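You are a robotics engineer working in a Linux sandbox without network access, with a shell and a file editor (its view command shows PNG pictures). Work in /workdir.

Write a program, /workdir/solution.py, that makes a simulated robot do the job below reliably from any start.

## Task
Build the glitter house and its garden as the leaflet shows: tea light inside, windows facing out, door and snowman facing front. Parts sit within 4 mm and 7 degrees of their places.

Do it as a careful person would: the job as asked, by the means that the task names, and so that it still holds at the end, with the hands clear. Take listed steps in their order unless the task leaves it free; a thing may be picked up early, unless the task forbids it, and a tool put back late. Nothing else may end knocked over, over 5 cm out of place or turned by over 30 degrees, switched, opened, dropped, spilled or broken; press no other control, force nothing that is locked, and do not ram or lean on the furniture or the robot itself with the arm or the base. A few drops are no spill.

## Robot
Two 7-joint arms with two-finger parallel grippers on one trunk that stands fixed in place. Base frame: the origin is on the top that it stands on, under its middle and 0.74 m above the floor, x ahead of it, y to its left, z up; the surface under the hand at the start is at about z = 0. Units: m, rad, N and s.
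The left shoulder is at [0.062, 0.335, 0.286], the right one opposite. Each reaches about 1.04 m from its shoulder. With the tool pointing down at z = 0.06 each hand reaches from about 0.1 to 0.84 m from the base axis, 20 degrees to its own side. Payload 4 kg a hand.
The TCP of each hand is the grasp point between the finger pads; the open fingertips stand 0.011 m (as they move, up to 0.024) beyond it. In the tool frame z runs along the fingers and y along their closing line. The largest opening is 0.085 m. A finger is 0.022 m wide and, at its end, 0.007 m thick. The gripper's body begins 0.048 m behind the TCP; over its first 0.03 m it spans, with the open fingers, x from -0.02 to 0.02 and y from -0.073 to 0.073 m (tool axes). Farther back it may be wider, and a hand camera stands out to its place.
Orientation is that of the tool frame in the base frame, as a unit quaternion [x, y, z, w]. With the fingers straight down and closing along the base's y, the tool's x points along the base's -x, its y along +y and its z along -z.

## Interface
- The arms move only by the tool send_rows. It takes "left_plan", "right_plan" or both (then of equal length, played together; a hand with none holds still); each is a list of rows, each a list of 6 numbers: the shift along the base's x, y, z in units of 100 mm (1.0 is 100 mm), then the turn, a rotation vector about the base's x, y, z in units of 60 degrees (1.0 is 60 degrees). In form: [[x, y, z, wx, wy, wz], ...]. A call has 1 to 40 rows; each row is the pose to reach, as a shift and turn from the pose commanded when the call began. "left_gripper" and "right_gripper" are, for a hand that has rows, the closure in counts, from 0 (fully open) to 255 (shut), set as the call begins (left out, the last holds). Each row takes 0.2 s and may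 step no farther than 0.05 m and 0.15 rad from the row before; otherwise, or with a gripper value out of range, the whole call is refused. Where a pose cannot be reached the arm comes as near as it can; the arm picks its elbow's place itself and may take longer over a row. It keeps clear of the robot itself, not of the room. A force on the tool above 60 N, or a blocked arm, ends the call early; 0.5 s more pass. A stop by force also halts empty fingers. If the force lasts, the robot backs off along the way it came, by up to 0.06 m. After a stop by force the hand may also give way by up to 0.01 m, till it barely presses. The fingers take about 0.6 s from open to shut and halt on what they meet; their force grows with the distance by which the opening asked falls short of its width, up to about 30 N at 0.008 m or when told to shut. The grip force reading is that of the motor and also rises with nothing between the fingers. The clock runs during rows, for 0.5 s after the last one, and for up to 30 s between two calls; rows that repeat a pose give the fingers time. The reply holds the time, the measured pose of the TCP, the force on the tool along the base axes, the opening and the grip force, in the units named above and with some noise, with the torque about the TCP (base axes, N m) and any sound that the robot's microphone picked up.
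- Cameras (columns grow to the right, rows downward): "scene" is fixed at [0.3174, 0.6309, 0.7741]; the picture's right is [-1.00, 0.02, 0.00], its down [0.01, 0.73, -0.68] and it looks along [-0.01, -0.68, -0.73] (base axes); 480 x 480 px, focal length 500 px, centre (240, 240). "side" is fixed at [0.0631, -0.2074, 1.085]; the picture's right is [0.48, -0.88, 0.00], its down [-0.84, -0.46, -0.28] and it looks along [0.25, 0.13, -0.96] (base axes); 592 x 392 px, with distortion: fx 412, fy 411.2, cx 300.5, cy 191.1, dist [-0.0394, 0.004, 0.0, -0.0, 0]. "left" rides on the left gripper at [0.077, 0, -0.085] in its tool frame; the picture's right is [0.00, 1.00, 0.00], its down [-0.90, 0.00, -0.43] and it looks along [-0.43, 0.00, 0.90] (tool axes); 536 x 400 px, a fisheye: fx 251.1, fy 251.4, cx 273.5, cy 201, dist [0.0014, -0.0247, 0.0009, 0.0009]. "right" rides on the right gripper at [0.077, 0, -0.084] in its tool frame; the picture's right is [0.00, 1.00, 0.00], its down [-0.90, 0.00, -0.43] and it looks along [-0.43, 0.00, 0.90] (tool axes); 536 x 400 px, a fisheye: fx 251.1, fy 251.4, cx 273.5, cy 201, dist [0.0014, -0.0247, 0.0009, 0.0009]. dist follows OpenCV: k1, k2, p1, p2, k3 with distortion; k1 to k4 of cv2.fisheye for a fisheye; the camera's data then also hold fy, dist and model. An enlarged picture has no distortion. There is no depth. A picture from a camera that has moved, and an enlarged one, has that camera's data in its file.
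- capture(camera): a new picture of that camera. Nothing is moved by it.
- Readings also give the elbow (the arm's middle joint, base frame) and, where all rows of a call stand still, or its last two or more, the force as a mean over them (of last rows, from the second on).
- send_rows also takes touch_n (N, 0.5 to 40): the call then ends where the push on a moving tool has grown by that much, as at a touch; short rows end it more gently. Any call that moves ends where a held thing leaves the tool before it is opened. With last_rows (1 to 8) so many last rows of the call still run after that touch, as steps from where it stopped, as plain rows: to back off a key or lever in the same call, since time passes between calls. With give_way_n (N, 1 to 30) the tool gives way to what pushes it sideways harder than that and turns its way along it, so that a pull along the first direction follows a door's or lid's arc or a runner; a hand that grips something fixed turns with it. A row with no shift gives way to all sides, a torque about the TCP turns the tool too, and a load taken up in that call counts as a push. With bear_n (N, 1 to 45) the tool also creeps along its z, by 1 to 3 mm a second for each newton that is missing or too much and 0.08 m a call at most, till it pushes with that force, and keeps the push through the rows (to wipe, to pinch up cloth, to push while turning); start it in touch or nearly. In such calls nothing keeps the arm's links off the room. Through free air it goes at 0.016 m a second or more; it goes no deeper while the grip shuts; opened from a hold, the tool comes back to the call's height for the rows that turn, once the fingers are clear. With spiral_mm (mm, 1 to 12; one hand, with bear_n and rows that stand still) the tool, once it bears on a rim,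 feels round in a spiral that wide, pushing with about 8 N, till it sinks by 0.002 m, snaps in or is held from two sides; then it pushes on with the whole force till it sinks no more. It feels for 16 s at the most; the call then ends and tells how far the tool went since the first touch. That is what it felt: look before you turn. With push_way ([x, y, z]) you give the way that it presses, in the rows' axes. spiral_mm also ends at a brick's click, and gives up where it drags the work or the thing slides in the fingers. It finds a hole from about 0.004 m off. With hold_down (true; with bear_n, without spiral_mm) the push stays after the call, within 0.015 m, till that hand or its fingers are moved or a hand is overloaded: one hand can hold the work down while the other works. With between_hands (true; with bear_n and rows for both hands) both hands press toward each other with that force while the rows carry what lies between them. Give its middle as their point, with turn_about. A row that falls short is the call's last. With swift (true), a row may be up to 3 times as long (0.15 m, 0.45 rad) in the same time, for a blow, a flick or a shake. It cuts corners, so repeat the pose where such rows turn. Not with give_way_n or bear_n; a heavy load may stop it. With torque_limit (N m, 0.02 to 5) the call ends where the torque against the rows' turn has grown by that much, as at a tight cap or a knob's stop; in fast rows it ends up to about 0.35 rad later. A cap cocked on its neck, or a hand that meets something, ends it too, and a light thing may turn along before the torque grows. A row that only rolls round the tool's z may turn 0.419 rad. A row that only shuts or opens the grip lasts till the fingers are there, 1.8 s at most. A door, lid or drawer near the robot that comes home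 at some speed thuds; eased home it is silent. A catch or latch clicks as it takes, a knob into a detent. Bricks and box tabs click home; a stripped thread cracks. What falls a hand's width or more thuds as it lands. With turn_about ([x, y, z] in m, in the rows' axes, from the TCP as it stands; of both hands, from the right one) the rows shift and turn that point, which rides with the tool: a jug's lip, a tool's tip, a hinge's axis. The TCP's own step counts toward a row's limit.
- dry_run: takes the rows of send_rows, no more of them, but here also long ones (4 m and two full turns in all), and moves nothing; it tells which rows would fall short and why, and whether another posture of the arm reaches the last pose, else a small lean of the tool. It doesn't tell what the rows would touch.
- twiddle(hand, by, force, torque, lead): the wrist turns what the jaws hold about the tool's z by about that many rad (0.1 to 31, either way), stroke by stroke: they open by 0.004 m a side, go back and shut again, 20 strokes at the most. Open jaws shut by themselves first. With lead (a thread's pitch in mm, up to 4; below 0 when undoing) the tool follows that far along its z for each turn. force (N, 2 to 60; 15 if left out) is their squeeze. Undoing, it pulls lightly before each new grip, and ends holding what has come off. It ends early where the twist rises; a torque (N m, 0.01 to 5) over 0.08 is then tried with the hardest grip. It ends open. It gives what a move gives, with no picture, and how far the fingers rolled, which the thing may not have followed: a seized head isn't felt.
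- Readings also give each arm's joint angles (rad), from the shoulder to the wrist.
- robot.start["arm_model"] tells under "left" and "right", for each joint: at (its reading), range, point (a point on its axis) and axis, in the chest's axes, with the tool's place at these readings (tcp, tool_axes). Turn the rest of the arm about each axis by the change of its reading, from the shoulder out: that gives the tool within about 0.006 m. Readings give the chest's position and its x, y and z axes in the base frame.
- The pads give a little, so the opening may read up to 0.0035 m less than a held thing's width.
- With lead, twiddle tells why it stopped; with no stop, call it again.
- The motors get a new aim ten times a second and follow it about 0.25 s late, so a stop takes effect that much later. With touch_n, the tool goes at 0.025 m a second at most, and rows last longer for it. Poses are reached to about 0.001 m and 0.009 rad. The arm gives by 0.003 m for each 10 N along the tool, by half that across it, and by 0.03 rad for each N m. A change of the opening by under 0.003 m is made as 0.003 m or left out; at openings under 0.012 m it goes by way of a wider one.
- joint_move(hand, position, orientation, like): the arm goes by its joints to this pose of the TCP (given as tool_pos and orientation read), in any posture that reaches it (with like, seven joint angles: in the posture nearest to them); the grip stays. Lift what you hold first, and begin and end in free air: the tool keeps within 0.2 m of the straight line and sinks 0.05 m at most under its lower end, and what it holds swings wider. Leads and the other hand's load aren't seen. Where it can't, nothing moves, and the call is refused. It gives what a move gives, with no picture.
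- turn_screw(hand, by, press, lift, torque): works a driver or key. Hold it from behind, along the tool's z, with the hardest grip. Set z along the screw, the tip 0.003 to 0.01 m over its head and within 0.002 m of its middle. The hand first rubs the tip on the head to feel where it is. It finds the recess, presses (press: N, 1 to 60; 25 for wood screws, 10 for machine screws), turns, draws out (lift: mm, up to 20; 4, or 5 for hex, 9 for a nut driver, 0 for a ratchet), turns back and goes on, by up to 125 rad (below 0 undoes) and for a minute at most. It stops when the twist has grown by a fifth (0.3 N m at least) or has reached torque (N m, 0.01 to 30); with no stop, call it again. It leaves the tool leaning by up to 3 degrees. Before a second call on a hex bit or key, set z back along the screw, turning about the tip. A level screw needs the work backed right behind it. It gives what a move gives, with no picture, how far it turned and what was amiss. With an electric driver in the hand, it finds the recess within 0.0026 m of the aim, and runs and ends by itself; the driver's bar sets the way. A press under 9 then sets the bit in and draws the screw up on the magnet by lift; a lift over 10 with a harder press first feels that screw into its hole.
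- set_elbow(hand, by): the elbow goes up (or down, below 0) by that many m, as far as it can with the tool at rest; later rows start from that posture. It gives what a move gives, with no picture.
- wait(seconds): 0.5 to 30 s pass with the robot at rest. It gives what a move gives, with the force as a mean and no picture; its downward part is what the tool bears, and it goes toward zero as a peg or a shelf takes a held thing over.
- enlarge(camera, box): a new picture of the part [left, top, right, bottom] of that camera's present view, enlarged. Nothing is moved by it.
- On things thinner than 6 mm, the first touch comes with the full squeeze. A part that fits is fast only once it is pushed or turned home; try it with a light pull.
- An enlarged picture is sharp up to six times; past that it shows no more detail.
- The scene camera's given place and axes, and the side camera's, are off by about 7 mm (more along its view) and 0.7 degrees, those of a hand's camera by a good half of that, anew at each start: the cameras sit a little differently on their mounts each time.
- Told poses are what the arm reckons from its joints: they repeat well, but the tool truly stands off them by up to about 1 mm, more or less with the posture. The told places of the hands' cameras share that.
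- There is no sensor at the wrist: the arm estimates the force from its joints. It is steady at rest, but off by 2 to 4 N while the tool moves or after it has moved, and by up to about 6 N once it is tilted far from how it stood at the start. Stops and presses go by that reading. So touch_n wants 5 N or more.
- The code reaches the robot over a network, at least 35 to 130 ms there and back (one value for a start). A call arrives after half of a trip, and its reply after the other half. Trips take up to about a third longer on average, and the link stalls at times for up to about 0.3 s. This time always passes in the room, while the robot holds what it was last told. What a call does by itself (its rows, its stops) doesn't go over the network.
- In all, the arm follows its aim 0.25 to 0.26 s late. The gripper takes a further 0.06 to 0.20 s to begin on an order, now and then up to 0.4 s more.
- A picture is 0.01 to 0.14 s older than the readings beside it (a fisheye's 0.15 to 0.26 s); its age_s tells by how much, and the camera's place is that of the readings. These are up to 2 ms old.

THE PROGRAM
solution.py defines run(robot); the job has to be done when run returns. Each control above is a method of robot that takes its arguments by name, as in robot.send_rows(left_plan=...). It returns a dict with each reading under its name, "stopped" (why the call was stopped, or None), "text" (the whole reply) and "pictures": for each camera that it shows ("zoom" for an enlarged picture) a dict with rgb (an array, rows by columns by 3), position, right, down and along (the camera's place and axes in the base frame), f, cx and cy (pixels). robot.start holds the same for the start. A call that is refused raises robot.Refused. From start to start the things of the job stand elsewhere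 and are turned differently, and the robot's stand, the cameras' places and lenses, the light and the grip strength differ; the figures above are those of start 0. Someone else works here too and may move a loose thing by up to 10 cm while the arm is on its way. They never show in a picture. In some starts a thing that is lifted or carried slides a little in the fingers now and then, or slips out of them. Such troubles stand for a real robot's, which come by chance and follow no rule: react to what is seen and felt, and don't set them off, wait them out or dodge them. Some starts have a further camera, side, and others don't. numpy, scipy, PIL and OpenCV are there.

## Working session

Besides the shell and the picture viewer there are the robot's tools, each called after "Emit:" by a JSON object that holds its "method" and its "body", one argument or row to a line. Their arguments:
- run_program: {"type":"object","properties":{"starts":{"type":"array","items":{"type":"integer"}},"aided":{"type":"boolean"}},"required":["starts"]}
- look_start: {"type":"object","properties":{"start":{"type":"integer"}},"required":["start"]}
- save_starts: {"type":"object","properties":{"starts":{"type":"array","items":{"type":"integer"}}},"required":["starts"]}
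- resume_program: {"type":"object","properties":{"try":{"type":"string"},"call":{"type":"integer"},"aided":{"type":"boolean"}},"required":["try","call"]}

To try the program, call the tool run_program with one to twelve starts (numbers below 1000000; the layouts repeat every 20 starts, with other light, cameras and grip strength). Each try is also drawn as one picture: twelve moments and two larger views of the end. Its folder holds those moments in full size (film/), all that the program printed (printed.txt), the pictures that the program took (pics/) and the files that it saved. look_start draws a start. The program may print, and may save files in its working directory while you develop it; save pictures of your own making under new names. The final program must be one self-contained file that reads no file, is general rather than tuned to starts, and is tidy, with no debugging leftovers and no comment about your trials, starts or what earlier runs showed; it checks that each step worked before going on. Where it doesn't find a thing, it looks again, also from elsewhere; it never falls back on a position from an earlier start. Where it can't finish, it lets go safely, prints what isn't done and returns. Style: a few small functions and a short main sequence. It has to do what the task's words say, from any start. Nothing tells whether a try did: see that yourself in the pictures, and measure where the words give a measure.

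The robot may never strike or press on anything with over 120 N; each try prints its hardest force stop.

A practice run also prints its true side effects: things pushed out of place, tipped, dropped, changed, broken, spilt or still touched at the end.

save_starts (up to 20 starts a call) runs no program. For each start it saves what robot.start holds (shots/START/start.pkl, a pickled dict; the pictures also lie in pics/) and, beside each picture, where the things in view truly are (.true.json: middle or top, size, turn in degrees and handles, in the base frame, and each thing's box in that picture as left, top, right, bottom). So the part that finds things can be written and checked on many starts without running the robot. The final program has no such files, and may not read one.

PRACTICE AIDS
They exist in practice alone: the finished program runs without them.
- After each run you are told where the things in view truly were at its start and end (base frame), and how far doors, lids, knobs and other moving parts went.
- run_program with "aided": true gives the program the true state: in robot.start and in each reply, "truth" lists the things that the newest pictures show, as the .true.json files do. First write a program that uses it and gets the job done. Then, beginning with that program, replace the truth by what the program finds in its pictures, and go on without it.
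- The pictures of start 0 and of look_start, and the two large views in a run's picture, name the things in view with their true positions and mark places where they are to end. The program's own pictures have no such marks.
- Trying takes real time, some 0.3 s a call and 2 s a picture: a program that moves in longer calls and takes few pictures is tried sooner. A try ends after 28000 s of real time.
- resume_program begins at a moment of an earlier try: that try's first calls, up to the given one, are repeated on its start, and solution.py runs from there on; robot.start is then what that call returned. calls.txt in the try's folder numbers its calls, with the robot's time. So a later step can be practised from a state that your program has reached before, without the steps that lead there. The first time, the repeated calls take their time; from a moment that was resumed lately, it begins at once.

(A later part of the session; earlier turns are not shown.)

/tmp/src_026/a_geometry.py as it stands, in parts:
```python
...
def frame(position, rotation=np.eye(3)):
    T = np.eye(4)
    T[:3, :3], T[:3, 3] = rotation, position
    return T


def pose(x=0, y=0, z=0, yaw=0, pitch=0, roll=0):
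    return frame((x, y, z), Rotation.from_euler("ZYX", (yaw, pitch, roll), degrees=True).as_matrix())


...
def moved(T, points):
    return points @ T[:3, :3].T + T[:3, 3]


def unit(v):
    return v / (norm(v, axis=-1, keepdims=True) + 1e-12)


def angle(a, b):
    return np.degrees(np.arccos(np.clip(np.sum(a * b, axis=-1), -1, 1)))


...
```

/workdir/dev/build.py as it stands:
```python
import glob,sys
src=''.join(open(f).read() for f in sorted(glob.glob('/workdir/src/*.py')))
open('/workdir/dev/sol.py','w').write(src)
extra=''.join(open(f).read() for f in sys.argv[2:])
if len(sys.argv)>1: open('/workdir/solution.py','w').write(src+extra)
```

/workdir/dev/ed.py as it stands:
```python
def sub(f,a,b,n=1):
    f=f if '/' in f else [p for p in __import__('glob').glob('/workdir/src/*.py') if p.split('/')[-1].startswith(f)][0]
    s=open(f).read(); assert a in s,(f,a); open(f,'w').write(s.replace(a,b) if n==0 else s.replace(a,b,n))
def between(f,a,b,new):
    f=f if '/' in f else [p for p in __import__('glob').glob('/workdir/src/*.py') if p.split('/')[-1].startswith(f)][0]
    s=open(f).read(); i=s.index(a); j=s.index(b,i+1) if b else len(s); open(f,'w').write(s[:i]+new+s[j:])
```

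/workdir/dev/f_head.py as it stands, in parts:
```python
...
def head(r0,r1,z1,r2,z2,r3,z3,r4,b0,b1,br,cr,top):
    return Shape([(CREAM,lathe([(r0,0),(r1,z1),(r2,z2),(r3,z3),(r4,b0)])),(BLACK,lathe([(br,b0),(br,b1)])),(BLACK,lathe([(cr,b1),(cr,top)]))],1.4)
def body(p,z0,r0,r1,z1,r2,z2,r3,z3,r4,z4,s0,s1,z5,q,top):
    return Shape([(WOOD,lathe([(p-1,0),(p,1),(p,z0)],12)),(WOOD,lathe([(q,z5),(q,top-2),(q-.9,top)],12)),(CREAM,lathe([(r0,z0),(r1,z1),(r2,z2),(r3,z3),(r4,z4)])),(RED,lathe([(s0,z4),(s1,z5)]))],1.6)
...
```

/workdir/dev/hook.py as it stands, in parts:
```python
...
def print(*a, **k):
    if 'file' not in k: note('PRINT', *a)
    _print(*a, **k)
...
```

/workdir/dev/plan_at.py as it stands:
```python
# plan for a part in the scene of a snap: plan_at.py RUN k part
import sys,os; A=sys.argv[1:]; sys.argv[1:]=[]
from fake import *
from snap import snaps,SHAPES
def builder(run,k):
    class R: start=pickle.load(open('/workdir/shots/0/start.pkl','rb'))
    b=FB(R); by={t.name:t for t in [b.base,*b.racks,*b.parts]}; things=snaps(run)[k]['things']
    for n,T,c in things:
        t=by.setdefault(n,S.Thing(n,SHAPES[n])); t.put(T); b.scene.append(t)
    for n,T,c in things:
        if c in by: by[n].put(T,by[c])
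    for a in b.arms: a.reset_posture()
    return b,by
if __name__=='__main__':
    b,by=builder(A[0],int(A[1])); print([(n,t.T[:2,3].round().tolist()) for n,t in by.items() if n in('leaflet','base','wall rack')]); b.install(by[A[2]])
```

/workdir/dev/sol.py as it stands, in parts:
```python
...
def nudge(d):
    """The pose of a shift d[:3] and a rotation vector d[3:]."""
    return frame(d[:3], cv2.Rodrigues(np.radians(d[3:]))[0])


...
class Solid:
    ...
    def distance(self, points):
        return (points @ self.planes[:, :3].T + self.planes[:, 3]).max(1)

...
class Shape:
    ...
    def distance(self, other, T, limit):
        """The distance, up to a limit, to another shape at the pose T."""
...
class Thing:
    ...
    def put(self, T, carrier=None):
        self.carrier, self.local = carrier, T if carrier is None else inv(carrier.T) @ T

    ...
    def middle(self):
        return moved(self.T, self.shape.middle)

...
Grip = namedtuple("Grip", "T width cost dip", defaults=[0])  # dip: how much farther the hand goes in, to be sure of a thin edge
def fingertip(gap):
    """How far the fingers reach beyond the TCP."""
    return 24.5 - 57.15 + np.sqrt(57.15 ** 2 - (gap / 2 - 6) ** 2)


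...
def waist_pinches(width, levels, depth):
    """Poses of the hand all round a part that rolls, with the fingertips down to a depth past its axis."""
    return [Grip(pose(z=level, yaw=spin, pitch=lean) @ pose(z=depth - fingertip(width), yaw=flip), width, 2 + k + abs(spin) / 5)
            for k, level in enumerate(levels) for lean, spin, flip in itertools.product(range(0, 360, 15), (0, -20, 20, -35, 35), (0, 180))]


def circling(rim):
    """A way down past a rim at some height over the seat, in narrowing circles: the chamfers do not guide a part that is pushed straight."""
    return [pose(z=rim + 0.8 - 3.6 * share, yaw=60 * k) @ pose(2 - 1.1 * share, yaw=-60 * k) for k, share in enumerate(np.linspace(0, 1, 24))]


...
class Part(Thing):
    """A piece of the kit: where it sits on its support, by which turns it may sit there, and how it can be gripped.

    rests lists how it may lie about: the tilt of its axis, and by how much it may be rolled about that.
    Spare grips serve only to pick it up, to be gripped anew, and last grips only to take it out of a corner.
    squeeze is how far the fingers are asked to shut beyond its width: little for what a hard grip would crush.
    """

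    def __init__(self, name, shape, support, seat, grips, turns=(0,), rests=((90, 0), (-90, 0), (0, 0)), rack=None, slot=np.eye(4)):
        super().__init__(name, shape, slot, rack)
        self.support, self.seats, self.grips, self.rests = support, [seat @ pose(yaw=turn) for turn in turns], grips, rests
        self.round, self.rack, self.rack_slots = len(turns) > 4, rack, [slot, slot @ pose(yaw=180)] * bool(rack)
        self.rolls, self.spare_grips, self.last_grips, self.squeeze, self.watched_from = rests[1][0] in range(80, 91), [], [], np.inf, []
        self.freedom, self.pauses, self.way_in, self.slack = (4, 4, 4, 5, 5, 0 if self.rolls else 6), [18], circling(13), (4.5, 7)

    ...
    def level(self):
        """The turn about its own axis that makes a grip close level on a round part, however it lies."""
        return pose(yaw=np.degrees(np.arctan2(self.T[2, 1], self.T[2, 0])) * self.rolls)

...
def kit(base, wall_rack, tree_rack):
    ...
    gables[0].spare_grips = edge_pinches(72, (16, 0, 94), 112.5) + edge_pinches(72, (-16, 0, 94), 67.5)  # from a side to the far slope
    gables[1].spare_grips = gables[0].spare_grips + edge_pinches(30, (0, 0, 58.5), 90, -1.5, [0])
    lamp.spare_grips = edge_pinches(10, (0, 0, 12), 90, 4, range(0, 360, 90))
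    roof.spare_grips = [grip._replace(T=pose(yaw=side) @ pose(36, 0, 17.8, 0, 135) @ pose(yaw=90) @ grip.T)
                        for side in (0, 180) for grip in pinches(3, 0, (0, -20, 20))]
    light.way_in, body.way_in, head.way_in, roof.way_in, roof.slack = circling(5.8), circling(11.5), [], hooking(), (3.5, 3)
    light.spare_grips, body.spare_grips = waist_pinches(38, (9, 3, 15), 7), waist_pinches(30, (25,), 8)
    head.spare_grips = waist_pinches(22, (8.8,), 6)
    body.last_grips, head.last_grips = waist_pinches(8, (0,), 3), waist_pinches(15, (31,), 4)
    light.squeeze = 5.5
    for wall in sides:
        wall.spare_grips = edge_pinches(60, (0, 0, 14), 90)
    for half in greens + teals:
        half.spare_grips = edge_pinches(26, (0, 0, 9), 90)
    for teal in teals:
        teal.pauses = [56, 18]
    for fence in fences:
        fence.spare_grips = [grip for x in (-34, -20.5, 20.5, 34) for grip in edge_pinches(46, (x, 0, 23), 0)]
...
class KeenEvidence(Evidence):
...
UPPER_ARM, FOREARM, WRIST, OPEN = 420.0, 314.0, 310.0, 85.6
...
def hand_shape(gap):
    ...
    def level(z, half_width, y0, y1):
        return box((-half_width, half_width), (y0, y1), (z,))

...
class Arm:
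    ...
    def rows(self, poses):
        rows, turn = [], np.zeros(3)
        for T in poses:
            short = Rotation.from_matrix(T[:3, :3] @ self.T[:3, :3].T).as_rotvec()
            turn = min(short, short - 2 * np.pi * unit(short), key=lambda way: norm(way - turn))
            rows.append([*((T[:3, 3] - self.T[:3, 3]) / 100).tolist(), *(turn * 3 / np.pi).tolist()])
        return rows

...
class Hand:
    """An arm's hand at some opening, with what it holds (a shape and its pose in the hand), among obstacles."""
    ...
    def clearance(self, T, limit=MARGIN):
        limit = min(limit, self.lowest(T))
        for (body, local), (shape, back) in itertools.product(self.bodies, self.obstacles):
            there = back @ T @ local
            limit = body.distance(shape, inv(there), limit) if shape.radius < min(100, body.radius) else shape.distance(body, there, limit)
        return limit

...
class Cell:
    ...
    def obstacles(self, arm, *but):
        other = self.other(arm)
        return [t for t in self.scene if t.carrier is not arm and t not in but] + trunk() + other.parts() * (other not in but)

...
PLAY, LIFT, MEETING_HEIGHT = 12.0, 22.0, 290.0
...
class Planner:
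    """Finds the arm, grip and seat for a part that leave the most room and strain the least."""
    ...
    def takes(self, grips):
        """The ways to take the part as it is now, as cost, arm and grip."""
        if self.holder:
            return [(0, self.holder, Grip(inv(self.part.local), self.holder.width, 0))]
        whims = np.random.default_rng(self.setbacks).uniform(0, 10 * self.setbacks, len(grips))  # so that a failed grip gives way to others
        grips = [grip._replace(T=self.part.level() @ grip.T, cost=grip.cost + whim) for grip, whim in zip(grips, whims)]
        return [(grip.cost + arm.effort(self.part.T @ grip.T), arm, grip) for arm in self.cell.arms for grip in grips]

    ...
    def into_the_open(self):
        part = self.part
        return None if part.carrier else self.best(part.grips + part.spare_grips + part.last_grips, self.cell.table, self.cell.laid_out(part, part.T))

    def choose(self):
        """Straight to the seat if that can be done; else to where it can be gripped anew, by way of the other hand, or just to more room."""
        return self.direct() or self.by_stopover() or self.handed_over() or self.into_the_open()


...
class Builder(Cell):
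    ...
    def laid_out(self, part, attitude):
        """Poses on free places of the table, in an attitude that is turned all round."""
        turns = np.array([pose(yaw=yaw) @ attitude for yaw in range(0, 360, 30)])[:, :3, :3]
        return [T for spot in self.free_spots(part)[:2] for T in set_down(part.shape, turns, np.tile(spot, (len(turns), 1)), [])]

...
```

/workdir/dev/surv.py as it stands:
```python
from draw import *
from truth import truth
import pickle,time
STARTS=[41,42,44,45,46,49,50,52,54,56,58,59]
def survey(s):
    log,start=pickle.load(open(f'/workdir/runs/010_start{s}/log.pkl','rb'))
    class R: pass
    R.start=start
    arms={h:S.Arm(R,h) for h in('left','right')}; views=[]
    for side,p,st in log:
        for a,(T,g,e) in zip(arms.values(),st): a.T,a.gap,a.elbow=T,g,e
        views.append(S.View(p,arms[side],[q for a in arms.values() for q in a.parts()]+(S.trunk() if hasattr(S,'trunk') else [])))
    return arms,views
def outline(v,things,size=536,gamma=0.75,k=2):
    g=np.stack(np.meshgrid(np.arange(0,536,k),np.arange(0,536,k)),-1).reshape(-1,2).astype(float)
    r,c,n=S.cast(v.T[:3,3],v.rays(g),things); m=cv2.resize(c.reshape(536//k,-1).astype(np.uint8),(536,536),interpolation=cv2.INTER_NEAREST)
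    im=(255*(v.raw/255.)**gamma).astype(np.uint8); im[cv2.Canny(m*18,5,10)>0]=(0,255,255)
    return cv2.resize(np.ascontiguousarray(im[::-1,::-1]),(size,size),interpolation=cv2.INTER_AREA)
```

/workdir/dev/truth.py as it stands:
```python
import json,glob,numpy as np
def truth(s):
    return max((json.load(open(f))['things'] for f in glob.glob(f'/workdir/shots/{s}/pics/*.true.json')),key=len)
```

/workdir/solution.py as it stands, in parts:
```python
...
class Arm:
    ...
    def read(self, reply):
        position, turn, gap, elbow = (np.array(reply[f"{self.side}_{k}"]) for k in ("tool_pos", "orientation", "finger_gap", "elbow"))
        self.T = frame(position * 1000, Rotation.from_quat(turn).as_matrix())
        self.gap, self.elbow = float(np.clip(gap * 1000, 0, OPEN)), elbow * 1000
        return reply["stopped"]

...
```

```bash
cd /workdir; cat src/d_robot.py; sed -n 95,236p src/a_geometry.py
```

```text
# ---------------------------------------------------------------- the robot

DOWN = pose(pitch=180)
UPPER_ARM, FOREARM, WRIST, OPEN = 420.0, 314.0, 310.0, 85.6


@lru_cache(None)
def hand_shape(gap):
    inner, tip, knuckle = gap / 2, fingertip(gap), 62 + gap * 0.155

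    def level(z, half_width, y0, y1):
        return box((-half_width, half_width), (y0, y1), (z,))

    finger = [np.vstack([level(tip, 11, inner, inner + 7), level(tip - 6.5, 11.5, inner, inner + 12.5),
                         level(tip - 39, 12.5, inner, inner + 12.5)]),
              np.vstack([level(tip - 39, 19, inner + 1, inner + 18), level(tip - 46, 19, inner, inner + 31), level(-60, 19, 5, 25)]),
              np.vstack([level(tip - 46, 14, inner + 10, inner + 31), level(gap * 0.3 - 60, 14, knuckle - 15, knuckle),
                         level(-92, 14, 20, knuckle), level(-110, 14, 20, 40)])]
    body = [np.vstack([level(-48, 19, -20, 20), level(-97, 32, -38, 38)]), lathe([(39, -97), (39, -135), (47, -160), (47, -350)], 12),
            box((-56, -30), (-16, 16), (-121, -82)), box((30, 88), (-15, 15), (-125, -89)), box((30, 82), (-46, 46), (-172, -133))]
    return Shape([(ROBOT, p) for p in finger + [f * (1, -1, 1) for f in finger] + body], 14)


def pads_shape(gap):
    """The finger pads as their own camera sees them."""
    tip = fingertip(gap)
    pad = np.array([(x, y, z) for x, y in ((-11, 0), (9, 0), (11, 1.2), (11, 7.5), (-11, 7.5)) for z in (-37.5, 0)])
    finger = [(BLACK, pad), (ROBOT, box((-12, 12), (7, 14), (-45, -5))), (ROBOT, box((-19, 19), (-1, 20), (-70, -35)))]
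    return Shape([(colour, (p + (0, gap / 2, tip)) * (1, side, 1)) for colour, p in finger for side in (1, -1)], 1.5)


@lru_cache(None)
def trunk():
    columns = [lathe([(48, 0), (48, 200), (55, 290), (40, 345)], 16, (60, y)) for y in (-331, 331)]
    mast = [lathe([(45, 0), (45, 90)], 12), box((-130, 60), (-28, 28), (90, 135)), box((-130, 25), (-22, 22), (135, 700))]
    return [Thing("trunk", Shape([(ROBOT, p)], 5)) for p in columns + mast]


def tool_pose(x, y, z, yaw, pitch):
    """At yaw 0 the hand's camera looks away from the robot; pitch lifts its gaze."""
    return pose(x, y, z, yaw, -pitch) @ DOWN


class Arm:
    """One arm with its gripper and camera."""

    def __init__(self, robot, side):
        self.robot, self.side, self.sign = robot, side, 1 if side == "left" else -1
        self.shoulder = np.add(robot.start["chest position"], robot.start["arm_model"][side]["point"][1]) * 1000
        self.read(robot.start)
        self.lens = robot.start["pictures"][side]
        self.mount = inv(self.T) @ camera_pose(self.lens)
        self.correction, self.white, self.width = np.eye(4), np.full(3, 200.0), OPEN
        self.home = tool_pose(450, 400 * self.sign, 330, -90 * self.sign, 0)

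    def read(self, reply):
        position, turn, gap, elbow = (np.array(reply[f"{self.side}_{k}"]) for k in ("tool_pos", "orientation", "finger_gap", "elbow"))
        self.T = frame(position * 1000, Rotation.from_quat(turn).as_matrix())
        self.gap, self.elbow = float(np.clip(gap * 1000, 0, OPEN)), elbow * 1000
        return reply["stopped"]

    def call(self, control, **arguments):
        try:
            return getattr(self.robot, control)(**arguments)
        except self.robot.Refused as refusal:
            raise Trouble(f"{control} was refused: {refusal}") from refusal

    def links(self, T, elbow):
        return Shape([(ROBOT, rod(moved(T, -WRIST * UP), elbow, 48)), (ROBOT, rod(elbow, self.shoulder, 55))], 30)

    def parts(self):
        return [Thing("hand", hand_shape(round(self.gap)), self.T), Thing("links", self.links(self.T, self.elbow))]

    def waypoint(self, T):
        """Position, lean and yaw of a pose, and the twist of the wrist there. The yaw never wraps within the wrist's range."""
        lean = unit(np.cross(-UP, T[:3, 2]))[:2] * angle(-UP, T[:3, 2])
        x, y, _ = T[:3, 1] @ nudge(np.r_[0, 0, 0, lean, 0])[:3, :3]
        ahead, left, _ = moved(T, -WRIST * UP) - self.shoulder
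        neutral = np.degrees(np.arctan2(left, ahead)) + 180
        twist = (np.degrees(np.arctan2(-x, y)) - neutral + 180) % 360 - 180
        return np.r_[T[:3, 3], lean, neutral + twist], twist

    def raised_elbow(self, T):
        to_wrist = moved(T, -WRIST * UP) - self.shoulder
        along = min(UPPER_ARM, (UPPER_ARM ** 2 - FOREARM ** 2 + to_wrist @ to_wrist) / (2 * norm(to_wrist)))
        up = unit(UP - unit(to_wrist) * unit(to_wrist)[2])
        return self.shoulder + unit(to_wrist) * along + up * np.sqrt(max(0, UPPER_ARM ** 2 - along ** 2))

    def strain(self, T):
        """How near a pose is to the limits of the arm, which lie at 1."""
        wrist = moved(T, -WRIST * UP)
        bend = angle(unit(wrist - self.raised_elbow(T)), T[:3, 2])
        return max(abs(self.waypoint(T)[1]) / 155, bend / 112, abs(norm(wrist - self.shoulder) - 480) / 228)

    def effort(self, T):
        strain = self.strain(T)
        return (max(0, strain - 0.6) * 12) ** 2 + norm(T[:2, 3] - self.home[:2, 3]) / 150 if strain < 1 else np.inf

    def line(self, start, goal, step=46):
        """Poses from start (left out) to goal, a row apart."""
        a, b = self.waypoint(start)[0], self.waypoint(goal)[0]
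        count = int(max(norm((b - a)[:3]) / step, (1.6 * norm((b - a)[3:5]) + abs(b - a)[5]) / 8.2)) + 1
        return [nudge(np.r_[w[:5], 0]) @ pose(yaw=w[5]) @ DOWN for w in np.linspace(a, b, count + 1)[1:]]

    def rows(self, poses):
        rows, turn = [], np.zeros(3)
        for T in poses:
            short = Rotation.from_matrix(T[:3, :3] @ self.T[:3, :3].T).as_rotvec()
            turn = min(short, short - 2 * np.pi * unit(short), key=lambda way: norm(way - turn))
            rows.append([*((T[:3, 3] - self.T[:3, 3]) / 100).tolist(), *(turn * 3 / np.pi).tolist()])
        return rows

    def reaches(self, poses):
        rows = self.rows(poses)[::-1][::len(poses) // 40 + 1][::-1]
        try:
            return "fall short" not in self.call("dry_run", **{f"{self.side}_plan": rows})["text"]
        except Trouble:
            return False

    def follow(self, poses, gap=None, **options):
        """Moves through the poses and rests at the last. Returns why it stopped early, if it did."""
        poses = [*poses, poses[-1]]
        if gap is not None:
            options[f"{self.side}_gripper"] = int(np.clip(round(255 * (1 - gap / OPEN)), 0, 255))
        while poses:
            count = next((k for k, T in enumerate(poses) if k == 40 or turn_between(self.T, T) > 170), len(poses))
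            stopped = self.read(self.call("send_rows", **{f"{self.side}_plan": self.rows(poses[:count])}, **options))
            if stopped:
                return stopped
            if norm(self.T[:3, 3] - poses[count - 1][:3, 3]) > 8 or turn_between(self.T, poses[count - 1]) > 4:
                return "the arm fell short"
            poses = poses[count:]
        return None

    def go(self, poses, gap=None):
        stopped = self.follow(poses, gap)
        if stopped:
            raise Trouble(stopped)

    def glide(self, goal, step=12):
        self.go(self.line(self.T, goal, step))

    def fingers(self, gap):
        self.go([self.T] * 3, gap)

    def holds(self, part):
        """Shuts the fingers as hard as the part can bear, and tells whether they halt on it."""
        asked = max(0, self.width - part.squeeze)
        self.follow([self.T] * 3, asked)
        return self.gap > asked + 1.2

    def reset_posture(self):
        self.read(self.call("joint_move", hand=self.side, position=(self.home[:3, 3] / 1000).tolist(),
                            orientation=Rotation.from_matrix(self.home[:3, :3]).as_quat().tolist(), like=[-0.17, 0.2, 0, 1.55, 0, 1.4, -1.4]))

    def camera(self):
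        return self.T @ self.mount

    def picture(self, point, radius):
        """An enlarged picture of what lies within the radius of a point."""
        x, y, z = moved(inv(self.camera()), point)
        half = np.clip(np.arctan2(radius, norm((x, y, z))) * self.lens["f"], 16, 130)
        centre = unit(np.array([x, y])) * np.arctan2(np.hypot(x, y), z) * self.lens["f"] + (self.lens["cx"], self.lens["cy"])
        centre = np.clip(centre, half, np.array(self.lens["rgb"].shape[1::-1]) - half)
        return self.call("enlarge", camera=self.side, box=[int(v) for v in (*centre - half, *centre + half)])["pictures"]["zoom"]

    def locate_camera(self):
        """Finds where the camera truly sits on the hand, by the open fingers."""
        view, pads = View(self.picture(self.T[:3, 3], 50), self), Thing("pads", pads_shape(self.gap), self.T)
        balance_white(self, [view])
        refine([view], [(pads, np.zeros(6))], [], (12, 8, 4, 2, 1, 0.6), [([view], (6, 6, 6, 0, 0, 0))])
        self.correction = inv(view.told) @ view.local

def rod(a, b, radius):
    along = unit(np.subtract(b, a))
    side = unit(np.cross(along, (0.31, 0.83, 0.46)))
    ring = lathe([(radius, 0)], 10) @ np.array([side, np.cross(along, side), along])
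    return np.vstack([ring + a, ring + b])


class Solid:
    """A convex body of one colour, as the planes of its faces."""

    def __init__(self, colour, corners):
        self.colour, self.corners, self.hull = colour, corners, ConvexHull(corners)
        _, first = np.unique(np.round(self.hull.equations, 4), axis=0, return_index=True)
        self.planes = self.hull.equations[first]
        self.middle = (corners.min(0) + corners.max(0)) / 2
        self.radius = norm(corners - self.middle, axis=1).max()

    def distance(self, points):
        return (points @ self.planes[:, :3].T + self.planes[:, 3]).max(1)

    def pierce(self, origin, rays):
        """Where rays enter each plane and where they leave it."""
        slope = rays @ self.planes[:, :3].T + 1e-12
        reach = -(self.planes[:, :3] @ origin + self.planes[:, 3]) / slope
        return np.where(slope < 0, reach, -np.inf), np.where(slope > 0, reach, np.inf)

    def edge_points(self, spacing):
        """Rows of: point, direction, and the normals of the two faces that meet there."""
        rows, normals = [], self.hull.equations[:, :3]
        for i, corners in enumerate(self.hull.simplices):
            for k, j in enumerate(self.hull.neighbors[i]):
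                a, b = self.corners[np.delete(corners, k)]
                if j > i and normals[i] @ normals[j] < 0.9999 and norm(b - a) > 0.5:
                    n = max(1, round(norm(b - a) / spacing))
                    rows += [[*(a + (b - a) * (s + 0.5) / n), *unit(b - a), *normals[i], *normals[j]] for s in range(n)]
        return np.array(rows)

    def face_points(self, spacing):
        """Rows of: point and normal, spread evenly over the surface."""
        a, b, c = self.corners[self.hull.simplices].transpose(1, 0, 2)
        area = np.cumsum(norm(np.cross(b - a, c - a), axis=1) / 2)
        k = np.arange(max(1, round(area[-1] / spacing ** 2)))
        face = np.searchsorted(area, (k + 0.5) / len(k) * area[-1])
        u, v = np.sqrt(k * 0.7548777 % 1)[:, None], (k * 0.5698403 % 1)[:, None]
        return np.hstack([(1 - u) * a[face] + u * (1 - v) * b[face] + u * v * c[face], self.hull.equations[face, :3]])


class Shape:
    """Solids that make up one thing, less its hollows, with points on its outer faces and edges."""

    def __init__(self, pieces, spacing=None, hollows=()):
        self.solids, self.hollows = ([Solid(colour, corners) for colour, corners in group] for group in (pieces, hollows))
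        self.corners = np.vstack([s.corners for s in self.solids])
        self.middle = (self.corners.min(0) + self.corners.max(0)) / 2
        self.radius = norm(self.corners - self.middle, axis=1).max()
        if spacing:
            faces = [self.outside(s.face_points(spacing), s, 0.01) for s in self.solids]
            self.faces, self.spacing = np.vstack(faces), spacing
            self.colours = np.concatenate([np.full(len(f), s.colour) for f, s in zip(faces, self.solids)])
            self.edges = np.vstack([self.outside(s.edge_points(spacing / 2), s, -0.2) for s in self.solids])
            self.cloud = np.vstack([self.faces[:, :3], self.edges[::2, :3], self.corners])
            for hollow in self.hollows:
                rim = hollow.edge_points(spacing / 3)
                rim = rim[rim[:, 2] > hollow.corners[:, 2].max() - 0.01]
                walls = np.where(rim[:, 8:9] > 0.99, rim[:, 9:], rim[:, 6:9])
                self.edges = np.vstack([self.edges, np.column_stack([rim[:, :6], np.tile(UP, (len(rim), 1)), -walls])])
            self.outline = self.corners[ConvexHull(self.corners).vertices]

    def outside(self, rows, own, margin):
        for solid in self.solids:
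            if solid is not own and len(rows):
                rows = rows[solid.distance(rows[:, :3]) > margin]
        return rows

    def distance(self, other, T, limit):
        """The distance, up to a limit, to another shape at the pose T."""
        middle, points = moved(T, other.middle), None
        if norm(middle - self.middle) < self.radius + other.radius + limit:
            for solid in self.solids:
                if solid.distance(middle[None])[0] < other.radius + limit:
                    points = moved(T, other.cloud) if points is None else points
                    limit = min(limit, solid.distance(points).min())
        return limit


class Thing:
    """A shape at a pose, T. It moves along with its carrier."""

    rests, freedom, faint = None, (10, 10, 0, 0, 0, 4), False

    def __init__(self, name, shape, T=np.eye(4), carrier=None):
        self.name, self.shape = name, shape
        self.put(T, carrier)

    def put(self, T, carrier=None):
        self.carrier, self.local = carrier, T if carrier is None else inv(carrier.T) @ T

    T = property(lambda self: self.local if self.carrier is None else self.carrier.T @ self.local,
                 lambda self, T: self.put(T, self.carrier))

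    def rides_on(self, other):
        return self.carrier is other or isinstance(self.carrier, Thing) and self.carrier.rides_on(other)

    def pose_on(self, other):
        return self.local if self.carrier is other else self.carrier.pose_on(other) @ self.local

    def middle(self):
        return moved(self.T, self.shape.middle)

    def slots(self):
        """Poses in which something would hold it upright."""
        return []

    def settle(self):
        pass


def cast(origin, rays, things):
    """First hits of unit rays: their distance, colour and normal."""
    reach, colour, normal = np.full(len(rays), np.inf), np.full(len(rays), UNKNOWN), np.zeros((len(rays), 3))

    def passing(o, d, body):
        to = body.middle - o
        return np.flatnonzero(d @ to > np.sqrt(to @ to - body.radius ** 2) if to @ to > body.radius ** 2 else np.ones(len(d)))

    for thing in things:
        R, o, d = thing.T[:3, :3], moved(inv(thing.T), origin), rays @ thing.T[:3, :3]
        near, hits = passing(o, d, thing.shape), np.zeros(len(rays), bool)
        for solid in thing.shape.solids if len(near) else ():
            k = near[passing(o, d[near], solid)]
            if len(k):
                entries, exits = solid.pierce(o, d[k])
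                hit = (0 < entries.max(1)) & (entries.max(1) < np.minimum(exits.min(1), reach[k]))
                k, entries = k[hit], entries[hit]
                hits[k], reach[k], colour[k], normal[k] = True, entries.max(1), solid.colour, solid.planes[entries.argmax(1), :3] @ R.T
        for hollow in thing.shape.hollows if hits.any() else ():
            k = np.flatnonzero(hits)[passing(o, d[hits], hollow)]
            k = k[hollow.distance(o + d[k] * reach[k, None]) < 0.01]
            exits = hollow.pierce(o, d[k])[1]
            reach[k], colour[k], normal[k] = exits.min(1), hollow.colour, -hollow.planes[exits.argmin(1), :3] @ R.T
    return reach, colour, normal
```

```bash
cd /workdir/dev; export OMP_NUM_THREADS=1; cat > _e.py <<'E'
from ed import *
sub('b','''def circling(rim):''','''def chance_pinches(part):
    """Poses of the hand, from about above, on any two opposite faces or corners of a part as it lies."""
    rng, shape, down, grips = np.random.default_rng(0), part.shape, -part.T[2, :3], []
    for k in range(6000):
        point = shape.cloud[rng.integers(len(shape.cloud))]
        closing = np.eye(3)[k % 3] if k % 2 else shape.faces[rng.integers(len(shape.faces)), 3:]
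        along, lean, depth = unit(down - closing * (down @ closing)), rng.choice([0, 0, -20, 20, -40, 40]), rng.choice([1.5, 3, 6, 12])
        if abs(down @ closing) > 0.6:
            continue
        tips = frame(point, np.column_stack([np.cross(closing, along), closing, along])) @ pose(pitch=lean) @ pose(z=depth)
        points = moved(inv(tips), shape.cloud)
        between, inner = (points[(np.abs(points[:, 0]) < 11 - rim) & (points[:, 2] < -0.8 * rim)] for rim in (0, 3))
        if not len(inner) or not 2.5 < np.ptp(between[:, 1]) < min(np.ptp(inner[:, 1]) + 1, OPEN - PLAY):
            continue
        low, high = between[:, 1].min(), between[:, 1].max()
        first, second = (between[np.abs(between[:, 1] - side) < 0.6].mean(0) for side in (low, high))
        if angle(unit(second - first), (0, 1, 0)) < 15 or high - low < 5:
            width, lever = round(high - low), norm((moved(inv(tips), shape.middle) - first)[::2])
            grips += [Grip(inv(part.level()) @ tips @ pose(0, (low + high) / 2, -fingertip(width), flip), width,
                           10 + lever / 3 + abs(lean) / 10 + 30 / (1 - first[2])) for flip in (0, 180)]
    return grips[:1200]


def circling(rim):''')
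sub('b','Spare grips serve only to pick it up, to be gripped anew, and last grips only to take it out of a corner.','Spare grips serve only to pick it up, to be gripped anew.')
sub('b','''self.rolls, self.spare_grips, self.last_grips, self.squeeze, self.watched_from = rests[1][0] in range(80, 91), [], [], np.inf, []''','''self.rolls, self.spare_grips, self.squeeze, self.watched_from = rests[1][0] in range(80, 91), [], np.inf, []''')
sub('b','''    body.last_grips, head.last_grips = waist_pinches(8, (0,), 3), waist_pinches(15, (31,), 4)
''','')
sub('g','part.grips + part.spare_grips + part.last_grips, self.cell.table, self.cell.laid_out(part, part.T))','part.grips + part.spare_grips + chance_pinches(part),\n                                                   self.cell.table, self.cell.laid_out(part, part.T))')
E
cp -r ../src /tmp/src_pre_chance; python3 _e.py; python3 build.py; sed -n 63,70p ../src/a_geometry.py; cat t_moved.py; grep -n "choose snowman body NONE" -B6 ../runs/024_start87/log.txt | cut -c1-150 | head
```

```text
def unit(v):
    return v / (norm(v, axis=-1, keepdims=True) + 1e-12)


def angle(a, b):
    return np.degrees(np.arccos(np.clip(np.sum(a * b, axis=-1), -1, 1)))


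# a loose part is moved by up to 100 mm to a tight place: is there a plan?
import sys,os; A=sys.argv[1:]; sys.argv[1:]=[]
from fake import *
from multiprocessing import Pool
S.Planner.choose=__import__('fake')._choose
def scene(s):
    class R: start=pickle.load(open(f'/workdir/shots/{s}/start.pkl','rb'))
    b=FB(R); tn={t.name:t for t in true_things(s)}
    b.base.T=tn['snowy base'].T; b.racks[0].T=tn['left rack'].T; b.racks[1].T=tn['right rack'].T
    lf=S.Thing('leaflet',S.leaflet_shape(),S.pose(*LF.get(s,(max(b.base.T[0,3]+125,[t for t in true_things(s) if t.name=='door wall'][0].T[0,3]+122),b.base.T[1,3]+15,-90))[:2],0,-90))
    b.scene=[b.base,*b.racks,lf,S.Thing('room wall',S.Shape([(S.CREAM,S.box((0,50),(-900,900),(0,700)))]),S.pose(max(b.base.T[0,3]+350,lf.T[0,3]+228)))]
    b.scene.append(S.Thing('tray',S.Shape([(S.UNKNOWN,S.box((-141,141),(-123,123),(0,70)))],10),S.pose(*TR.get(s,(lf.T[0,3]-160,round((b.racks[1].T[1,3]+315)/50)*50-636)),0,-90)))
    for p in b.parts:
        if p.carrier is None:
            T=true_pose(s,{'tea light':'battery tea light','roof':'house roof'}.get(p.name,p.name),p.shape)
            p.T=S.set_down(p.shape,T[0][None,:3,:3],T[1][None,:2],b.scene)[0] if isinstance(T,tuple) else T
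    b.scene+=b.parts
    for a in b.arms: a.reset_posture()
    return b
def setup(s,name):
    b=scene(s%20); rng=np.random.default_rng(s)
    for p in b.parts:
        if name in p.name: break
        p.put(p.support.T@p.seats[0],p.support)
    T0=p.T
    for _ in range(400):
        d=rng.uniform(40,100)*S.pose(yaw=rng.uniform(0,360))[:2,0]
        R=S.pose(yaw=rng.uniform(-30,30))@T0
        if rng.random()<{'body':0.5,'head':0.3}.get(name,0): tilt,roll=p.rests[rng.integers(1,len(p.rests))]; R=S.pose(yaw=rng.uniform(0,360),roll=tilt)@S.pose(yaw=180+rng.uniform(-90,90))
        T=S.set_down(p.shape,R[None,:3,:3],(S.moved(T0,p.shape.middle)[:2]+d)[None],b.scene)[0]
        if abs(S.moved(T,p.shape.outline)[:,2].min()-S.moved(T0,p.shape.outline)[:,2].min())>3: continue
        room,who=min((t.shape.distance(p.shape,S.inv(t.T)@S.shifted(T,S.UP*0),60),t.name) for t in b.scene+S.trunk() if t is not p and not (t.name in S.BOARDS and T[2,3]>14 and S.moved(T,p.shape.outline)[:,2].min()>10))
        if 5<room<25: p.put(T); return b,p,room,who
def one(a):
    r=setup(*a)
    if not r: return None
    b,p,room,who=r; t0=time.time(); txt=f"{a} room {room:.0f} {who} tilt {S.angle(p.T[:3,2],S.UP):.0f} at {p.middle().round()}"
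    plan=S.Planner(b,p,0).choose()
    return ('NONE' if not plan else 'direct' if plan.support is p.support and not plan.giver else 'hand' if plan.giver else 'table'),a[1],txt+f" t{time.time()-t0:.0f}"
if __name__=='__main__':
    import collections
    jobs=[(s,n) for n in A[2:] for s in range(int(A[0]),int(A[1]))]
    with Pool(2) as P: out=[r for r in P.map(one,jobs,1) if r]
    print(sorted(collections.Counter((n,k) for k,n,_ in out).items()))
    for k,n,t in out:
        if k=='NONE': print(t)
216- 480  835.7 #88 check!WIDE snowman body 0.07 d[0.1, -0.3, 0.2, 0.3, 0.0, 0.0] true[-52.7, 10.4, -8.7] y35.0/-134 t114/0.4
217- 480  835.7 pick RAISED Lost snowman body
218- 486  846.4 spot #89 snowman body 0.38 [204.1, -429.5, 24.9, 93.9, 75.0, 53.2]
219- 489  853.4 fit_closely #90 examine snowman body 0.94 1v True col 0.95 [205.0, -428.6, 20.3, 78.5, 73.6, 50.7] true[-0.5, 0.2, -0.1] y52.0/81 t102
220- 492  861.6 fit_closely #91 examine snowman body 0.91 2v True col 0.95 [204.4, -427.9, 19.5, 81.3, 71.3, 53.2] true[0.1, -0.5, 0.8] y52.0/80 t102/
221- 492  861.6 find_again snowman body
222: 494  866.3 choose snowman body NONE
```

```bash
cd /workdir/dev; export OMP_NUM_THREADS=1; cat > t_nogrip.sh <<'E'
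cat <<'F' | xargs -P2 -L1 bash -c 'echo "$0 $2: $(python3 plan_at.py $0 $1 "$2" 2>&1 | tail -n +2 | grep -v "^  File\|^    [a-z~^]* *$\|Traceback" | cut -c1-110 | head -7)"'
026_start102 37 "back wall"
026_start102 89 "street lamp"
026_start109 57 "right wall"
026_start80 75 "left teal tree half"
026_start92 69 "left green tree half"
024_start87 91 "snowman body"
F
E
time bash t_nogrip.sh
```

```text
026_start102 back wall:     back wall:l l33/0 r8.0/8.0 s0.57/0.42 h20 t0
026_start102 street lamp:     street lamp:r*table l20/20 r3.7/8.0 s0.84/0.61 h8 t11
    street lamp:Hr l2/0 r4.0/8.0 s0.42/0.41 h20 t2
026_start80 left teal tree half:     NO PLAN left teal tree half 26 [344. -14.  25.]
    b,by=builder(A[0],int(A[1])); print([(n,t.T[:2,3].round().tolist()) for n,t in by.items() if n in('leaflet
                                                                                                              
    raise Stuck(f"there is no way to grip the {part.name}")
sol.Stuck: there is no way to grip the left teal tree half
026_start92 left green tree half:     left green t:r*table l0/0 r8.0/8.0 s0.65/0.41 h8 t13
    left green t:r*table l0/0 r8.0/8.0 s0.41/0.27 h8 t13
    left green t:r*table l0/0 r8.0/8.0 s0.27/0.41 h8 t12
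    left green t:r*table l0/0 r8.0/8.0 s0.41/0.27 h8 t13
    left green t:r*table l0/0 r8.0/8.0 s0.27/0.41 h8 t11
    left green t:r*table l0/0 r8.0/8.0 s0.41/0.27 h8 t13
    left green t:r*table l0/0 r8.0/8.0 s0.27/0.41 h8 t11
024_start87 snowman body:     snowman body:r*table l23/23 r8.0/8.0 s0.73/0.55 h8 t13
    snowman body:l*table l12/0 r5.6/8.0 s0.38/0.31 h8 t9
    snowman body:r l45/45 r4.0/5.4 s0.61/0.72 h17 t3
026_start109 right wall:     right wall:l*table l10/10 r8.0/8.0 s0.29/0.34 h8 t24
    right wall:l*table l9/9 r8.0/8.0 s0.46/0.60 h8 t15
    right wall:l*table l9/9 r8.0/8.0 s0.56/0.40 h8 t16
    right wall:l*table l9/9 r8.0/8.0 s0.40/0.46 h8 t15
    right wall:l*table l9/9 r8.0/8.0 s0.46/0.40 h8 t14
    right wall:l*table l9/9 r8.0/8.0 s0.40/0.46 h8 t14
    right wall:l*table l9/9 r8.0/8.0 s0.46/0.40 h8 t14
real	4m52.387s
user	8m46.789s
sys	0m2.023s
```

```bash
cd /workdir/dev; export OMP_NUM_THREADS=1; cat > _v.py <<'E'
import sys; sys.argv[1:]=[]
from plan_at import *
for run,k,name,v in [('026_start102',37,'back wall',[422.8, 236.3, 53.7, -91.0, 46.4, -128.1]),('026_start80',75,'left teal tree half',[384.4, -46.8, 36.5, -89.9, -47.1, 31.3])]:
    b,by=builder(run,k); p=by[name]; p.put(S.nudge(np.array(v))); t0=time.time()
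    G=S.chance_pinches(p); print(name,len(G),time.time()-t0,p.middle().round())
    P=S.Planner(b,p,0); rows=[]
    for c,arm,g in P.takes(G)[:400]:
        T=p.T@g.T
        if c<np.inf: rows.append((min((round(S.Hand(arm,g.width+S.PLAY,[t]).clearance(T,8),1),t.name) for t in P.obstacles[arm]),round(c),g.width,S.moved(g.T,S.UP*S.fingertip(g.width)).round(),round(S.hand_shape(g.width+4).distance(p.shape,S.inv(g.T),0),1)))
    for r in sorted(rows,key=lambda r:-r[0][0])[:6]: print('  ',*r)
    P.choose()
E
python3 _v.py
```

```text
back wall 1200 1.8269665241241455 [478. 220.  68.]
   (8, 'base') 24 3 [ 7. -0. 54.] 0
   (8, 'base') 41 3 [ 7. -0. 54.] 0
   (8, 'base') 39 3 [ 0. -0. 47.] 0
   (8, 'base') 21 3 [ 0. -0. 47.] 0
   (8, 'base') 26 3 [10. -0. 78.] 0
   (8, 'base') 44 3 [10. -0. 78.] 0
    back wall:l*table l36/36 r8.0/8.0 s0.55/0.55 h8 t14
left teal tree half 1200 0.705225944519043 [346. -14.  28.]
   (np.float64(3.5), 'left wall') 41 59 [-6.  1. 42.] 0
   (np.float64(3.5), 'left wall') 25 59 [-6.  1. 42.] 0
   (np.float64(1.7), 'base') 20 48 [ 0.  3. 55.] 0
   (np.float64(0.6), 'base') 27 36 [-0.  1. 72.] 0
   (np.float64(0.6), 'base') 27 48 [ 0.  1. 47.] 0
   (np.float64(0.1), 'base') 32 36 [ 0.  1. 75.] 0
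    left teal tr:l*table l2/2 r3.5/8.0 s0.35/0.54 h8 t19
```

```bash
cd /workdir/dev; export OMP_NUM_THREADS=1; cat t_survey.py | head -50; time python3 t_survey.py 2>&1 | tail -30 | cut -c1-220
```

```text
from snap import *
import glob,time
from multiprocessing import Pool
from surv import survey,STARTS
from truth import truth
NM={'tea light':'battery tea light','roof':'house roof','base':'snowy base'}
def err(t,st):
    n=NM.get(t.name,t.name.replace('left ','').replace('right ','')); m=t.middle()
    return min((np.array(q['centre'])*1000-m for q in truth(st%20) if q['name']==n),key=S.norm)
def one(run):
    t0=time.time()
    views,st=(survey(run)[1],run) if isinstance(run,int) else (Snap(run,2).views,int(run.split('start')[1]))
    c=S.Cell(R); c.arms=sorted({v.arm for v in views},key=lambda a:a.side); c.tour=lambda:views
    c.find_base(); out=f"{run} base {err(c.base,st)[:2].round(1)}"
    for rack in reversed(c.racks):
        a=c.spot(rack,views); S.refine(views,c.with_riders(rack),c.scene,(8,4,2,1))
        out+=f" {a:.2f} {err([p for p in c.parts if p.carrier is rack][0],st)[:2].round(1)}"
    for p in sorted((p for p in c.parts if p.carrier is None),key=lambda p:-p.shape.radius):
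        a=c.spot(p,views); out+=f" | {p.name[-4:]} {a:.2f} {S.norm(err(p,st)):.0f}"
    return out+f" t{time.time()-t0:.0f}"
if __name__=='__main__':
  with Pool(2) as p: print(*p.map(one,[r.split('/')[-1] for r in sorted(glob.glob('/workdir/runs/015_*'))]+STARTS,1),sep='\n')
015_start21 base [0.1 0.3] 0.28 [-1.   0.7] 0.35 [-0.1 -1.1] | roof 0.69 2 | ight 0.67 1 | body 0.37 3 | head 0.44 3 t54
015_start23 base [0.1 0. ] 0.26 [-0.7 -1. ] 0.34 [0.8 0.7] | roof 0.74 3 | ight 0.57 2 | body 0.26 4 | head 0.36 3 t55
015_start25 base [ 0.3 -0.6] 0.31 [-0.2 -0.6] 0.35 [0.8 0.2] | roof 0.58 4 | ight 0.63 1 | body 0.37 1 | head 0.29 2 t54
015_start28 base [ 0.5 -0.8] 0.31 [ 0.  -0.1] 0.30 [0.4 0.1] | roof 0.74 2 | ight 0.66 1 | body 0.44 2 | head 0.47 2 t53
015_start36 base [0.3 0.4] 0.25 [-0.3  0.9] 0.28 [0.2 1.3] | roof 0.55 2 | ight 0.59 1 | body 0.36 3 | head 0.45 2 t48
015_start37 base [ 1.  -0.9] 0.30 [0.8 1. ] 0.34 [ 2.  -0.8] | roof 0.58 3 | ight 0.35 2 | body 0.46 1 | head 0.40 1 t50
015_start38 base [-0.3 -0.1] 0.30 [0.6 0.9] 0.27 [0.2 0.2] | roof 0.73 4 | ight 0.53 1 | body 0.40 1 | head 0.53 2 t56
015_start39 base [-0.7  0.8] 0.30 [-0.2  0.5] 0.38 [-1.4  0.3] | roof 0.78 2 | ight 0.60 1 | body 0.39 1 | head 0.33 2 t57
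41 base [-0.2  0.5] 0.24 [0.2 0.8] 0.35 [-0.8 -0.5] | roof 0.68 1 | ight 0.65 2 | body 0.37 6 | head 0.44 2 t56
42 base [-0.3 -0.3] 0.19 [-2.7  0.7] 0.28 [-0.5  0.5] | roof 0.66 2 | ight 0.47 4 | body 0.36 4 | head 0.52 2 t53
44 base [ 0.  -0.1] 0.24 [-0.7  0.9] 0.27 [-1.3  2.2] | roof 0.70 6 | ight 0.57 1 | body 0.36 2 | head 0.46 3 t52
45 base [0.5 0.8] 0.23 [-0.3 -0.6] 0.30 [0.5 1.2] | roof 0.53 6 | ight 0.64 1 | body 0.30 4 | head 0.31 2 t51
46 base [-0.5 -0.3] 0.18 [ 2.1 -1.5] 0.29 [ 0.8 -0.3] | roof 0.60 3 | ight 0.55 3 | body 0.31 1 | head 0.32 2 t55
49 base [-0.8 -0.9] 0.29 [-0.9 -0.2] 0.22 [ 1.8 -0.2] | roof 0.67 1 | ight 0.55 2 | body 0.46 4 | head 0.27 2 t57
50 base [-0.4  0.1] 0.28 [ 0.4 -0.3] 0.24 [0.1 1.1] | roof 0.68 1 | ight 0.49 4 | body 0.42 2 | head 0.49 4 t51
52 base [0.9 0.9] 0.24 [ 1.3 -0.4] 0.23 [0.  2.3] | roof 0.74 2 | ight 0.54 2 | body 0.41 3 | head 0.40 2 t48
54 base [-0.8  0.6] 0.27 [-2.1  0.2] 0.32 [-0.4 -0.2] | roof 0.68 5 | ight 0.65 2 | body 0.39 4 | head 0.28 5 t51
56 base [-0.1 -0.9] 0.26 [-0.1 -0.8] 0.17 [0.1 0.2] | roof 0.67 3 | ight 0.48 2 | body 0.33 4 | head 0.52 1 t48
58 base [-0.3 -0.2] 0.28 [ 0.6 -0.3] 0.25 [-0.4 -0.6] | roof 0.74 1 | ight 0.48 1 | body 0.38 4 | head 0.48 2 t48
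59 base [ 0.3 -1. ] 0.22 [-0.5  1.4] 0.33 [ 1.1 -0.6] | roof 0.66 14 | ight 0.50 3 | body 0.19 3 | head 0.24 5 t50
real	8m47.587s
user	15m18.606s
sys	0m28.568s
```

```bash
cd /workdir/dev; export OMP_NUM_THREADS=1; python3 build.py x hook.py hook_drop.py; python3 -c "import ast;ast.parse(open('/workdir/solution.py').read())"; rm -rf /tmp/src_027; cp -r ../src /tmp/src_027; cat fakeall.sh; (bash fakeall.sh > /tmp/fakeall.txt 2>&1; python3 t_moved.py 0 20 body head light roof > /tmp/moved.txt 2>&1) > /dev/null 2>&1 &
```

```text
export OMP_NUM_THREADS=1 OPENBLAS_NUM_THREADS=1
python3 dev/fake.py ${1:-0 1 2 3 4 5 6 7 8 9} > /tmp/a.txt 2>&1 &
python3 dev/fake.py ${2:-10 11 12 13 14 15 16 17 18 19} > /tmp/b.txt 2>&1; wait; cat /tmp/a.txt /tmp/b.txt
```

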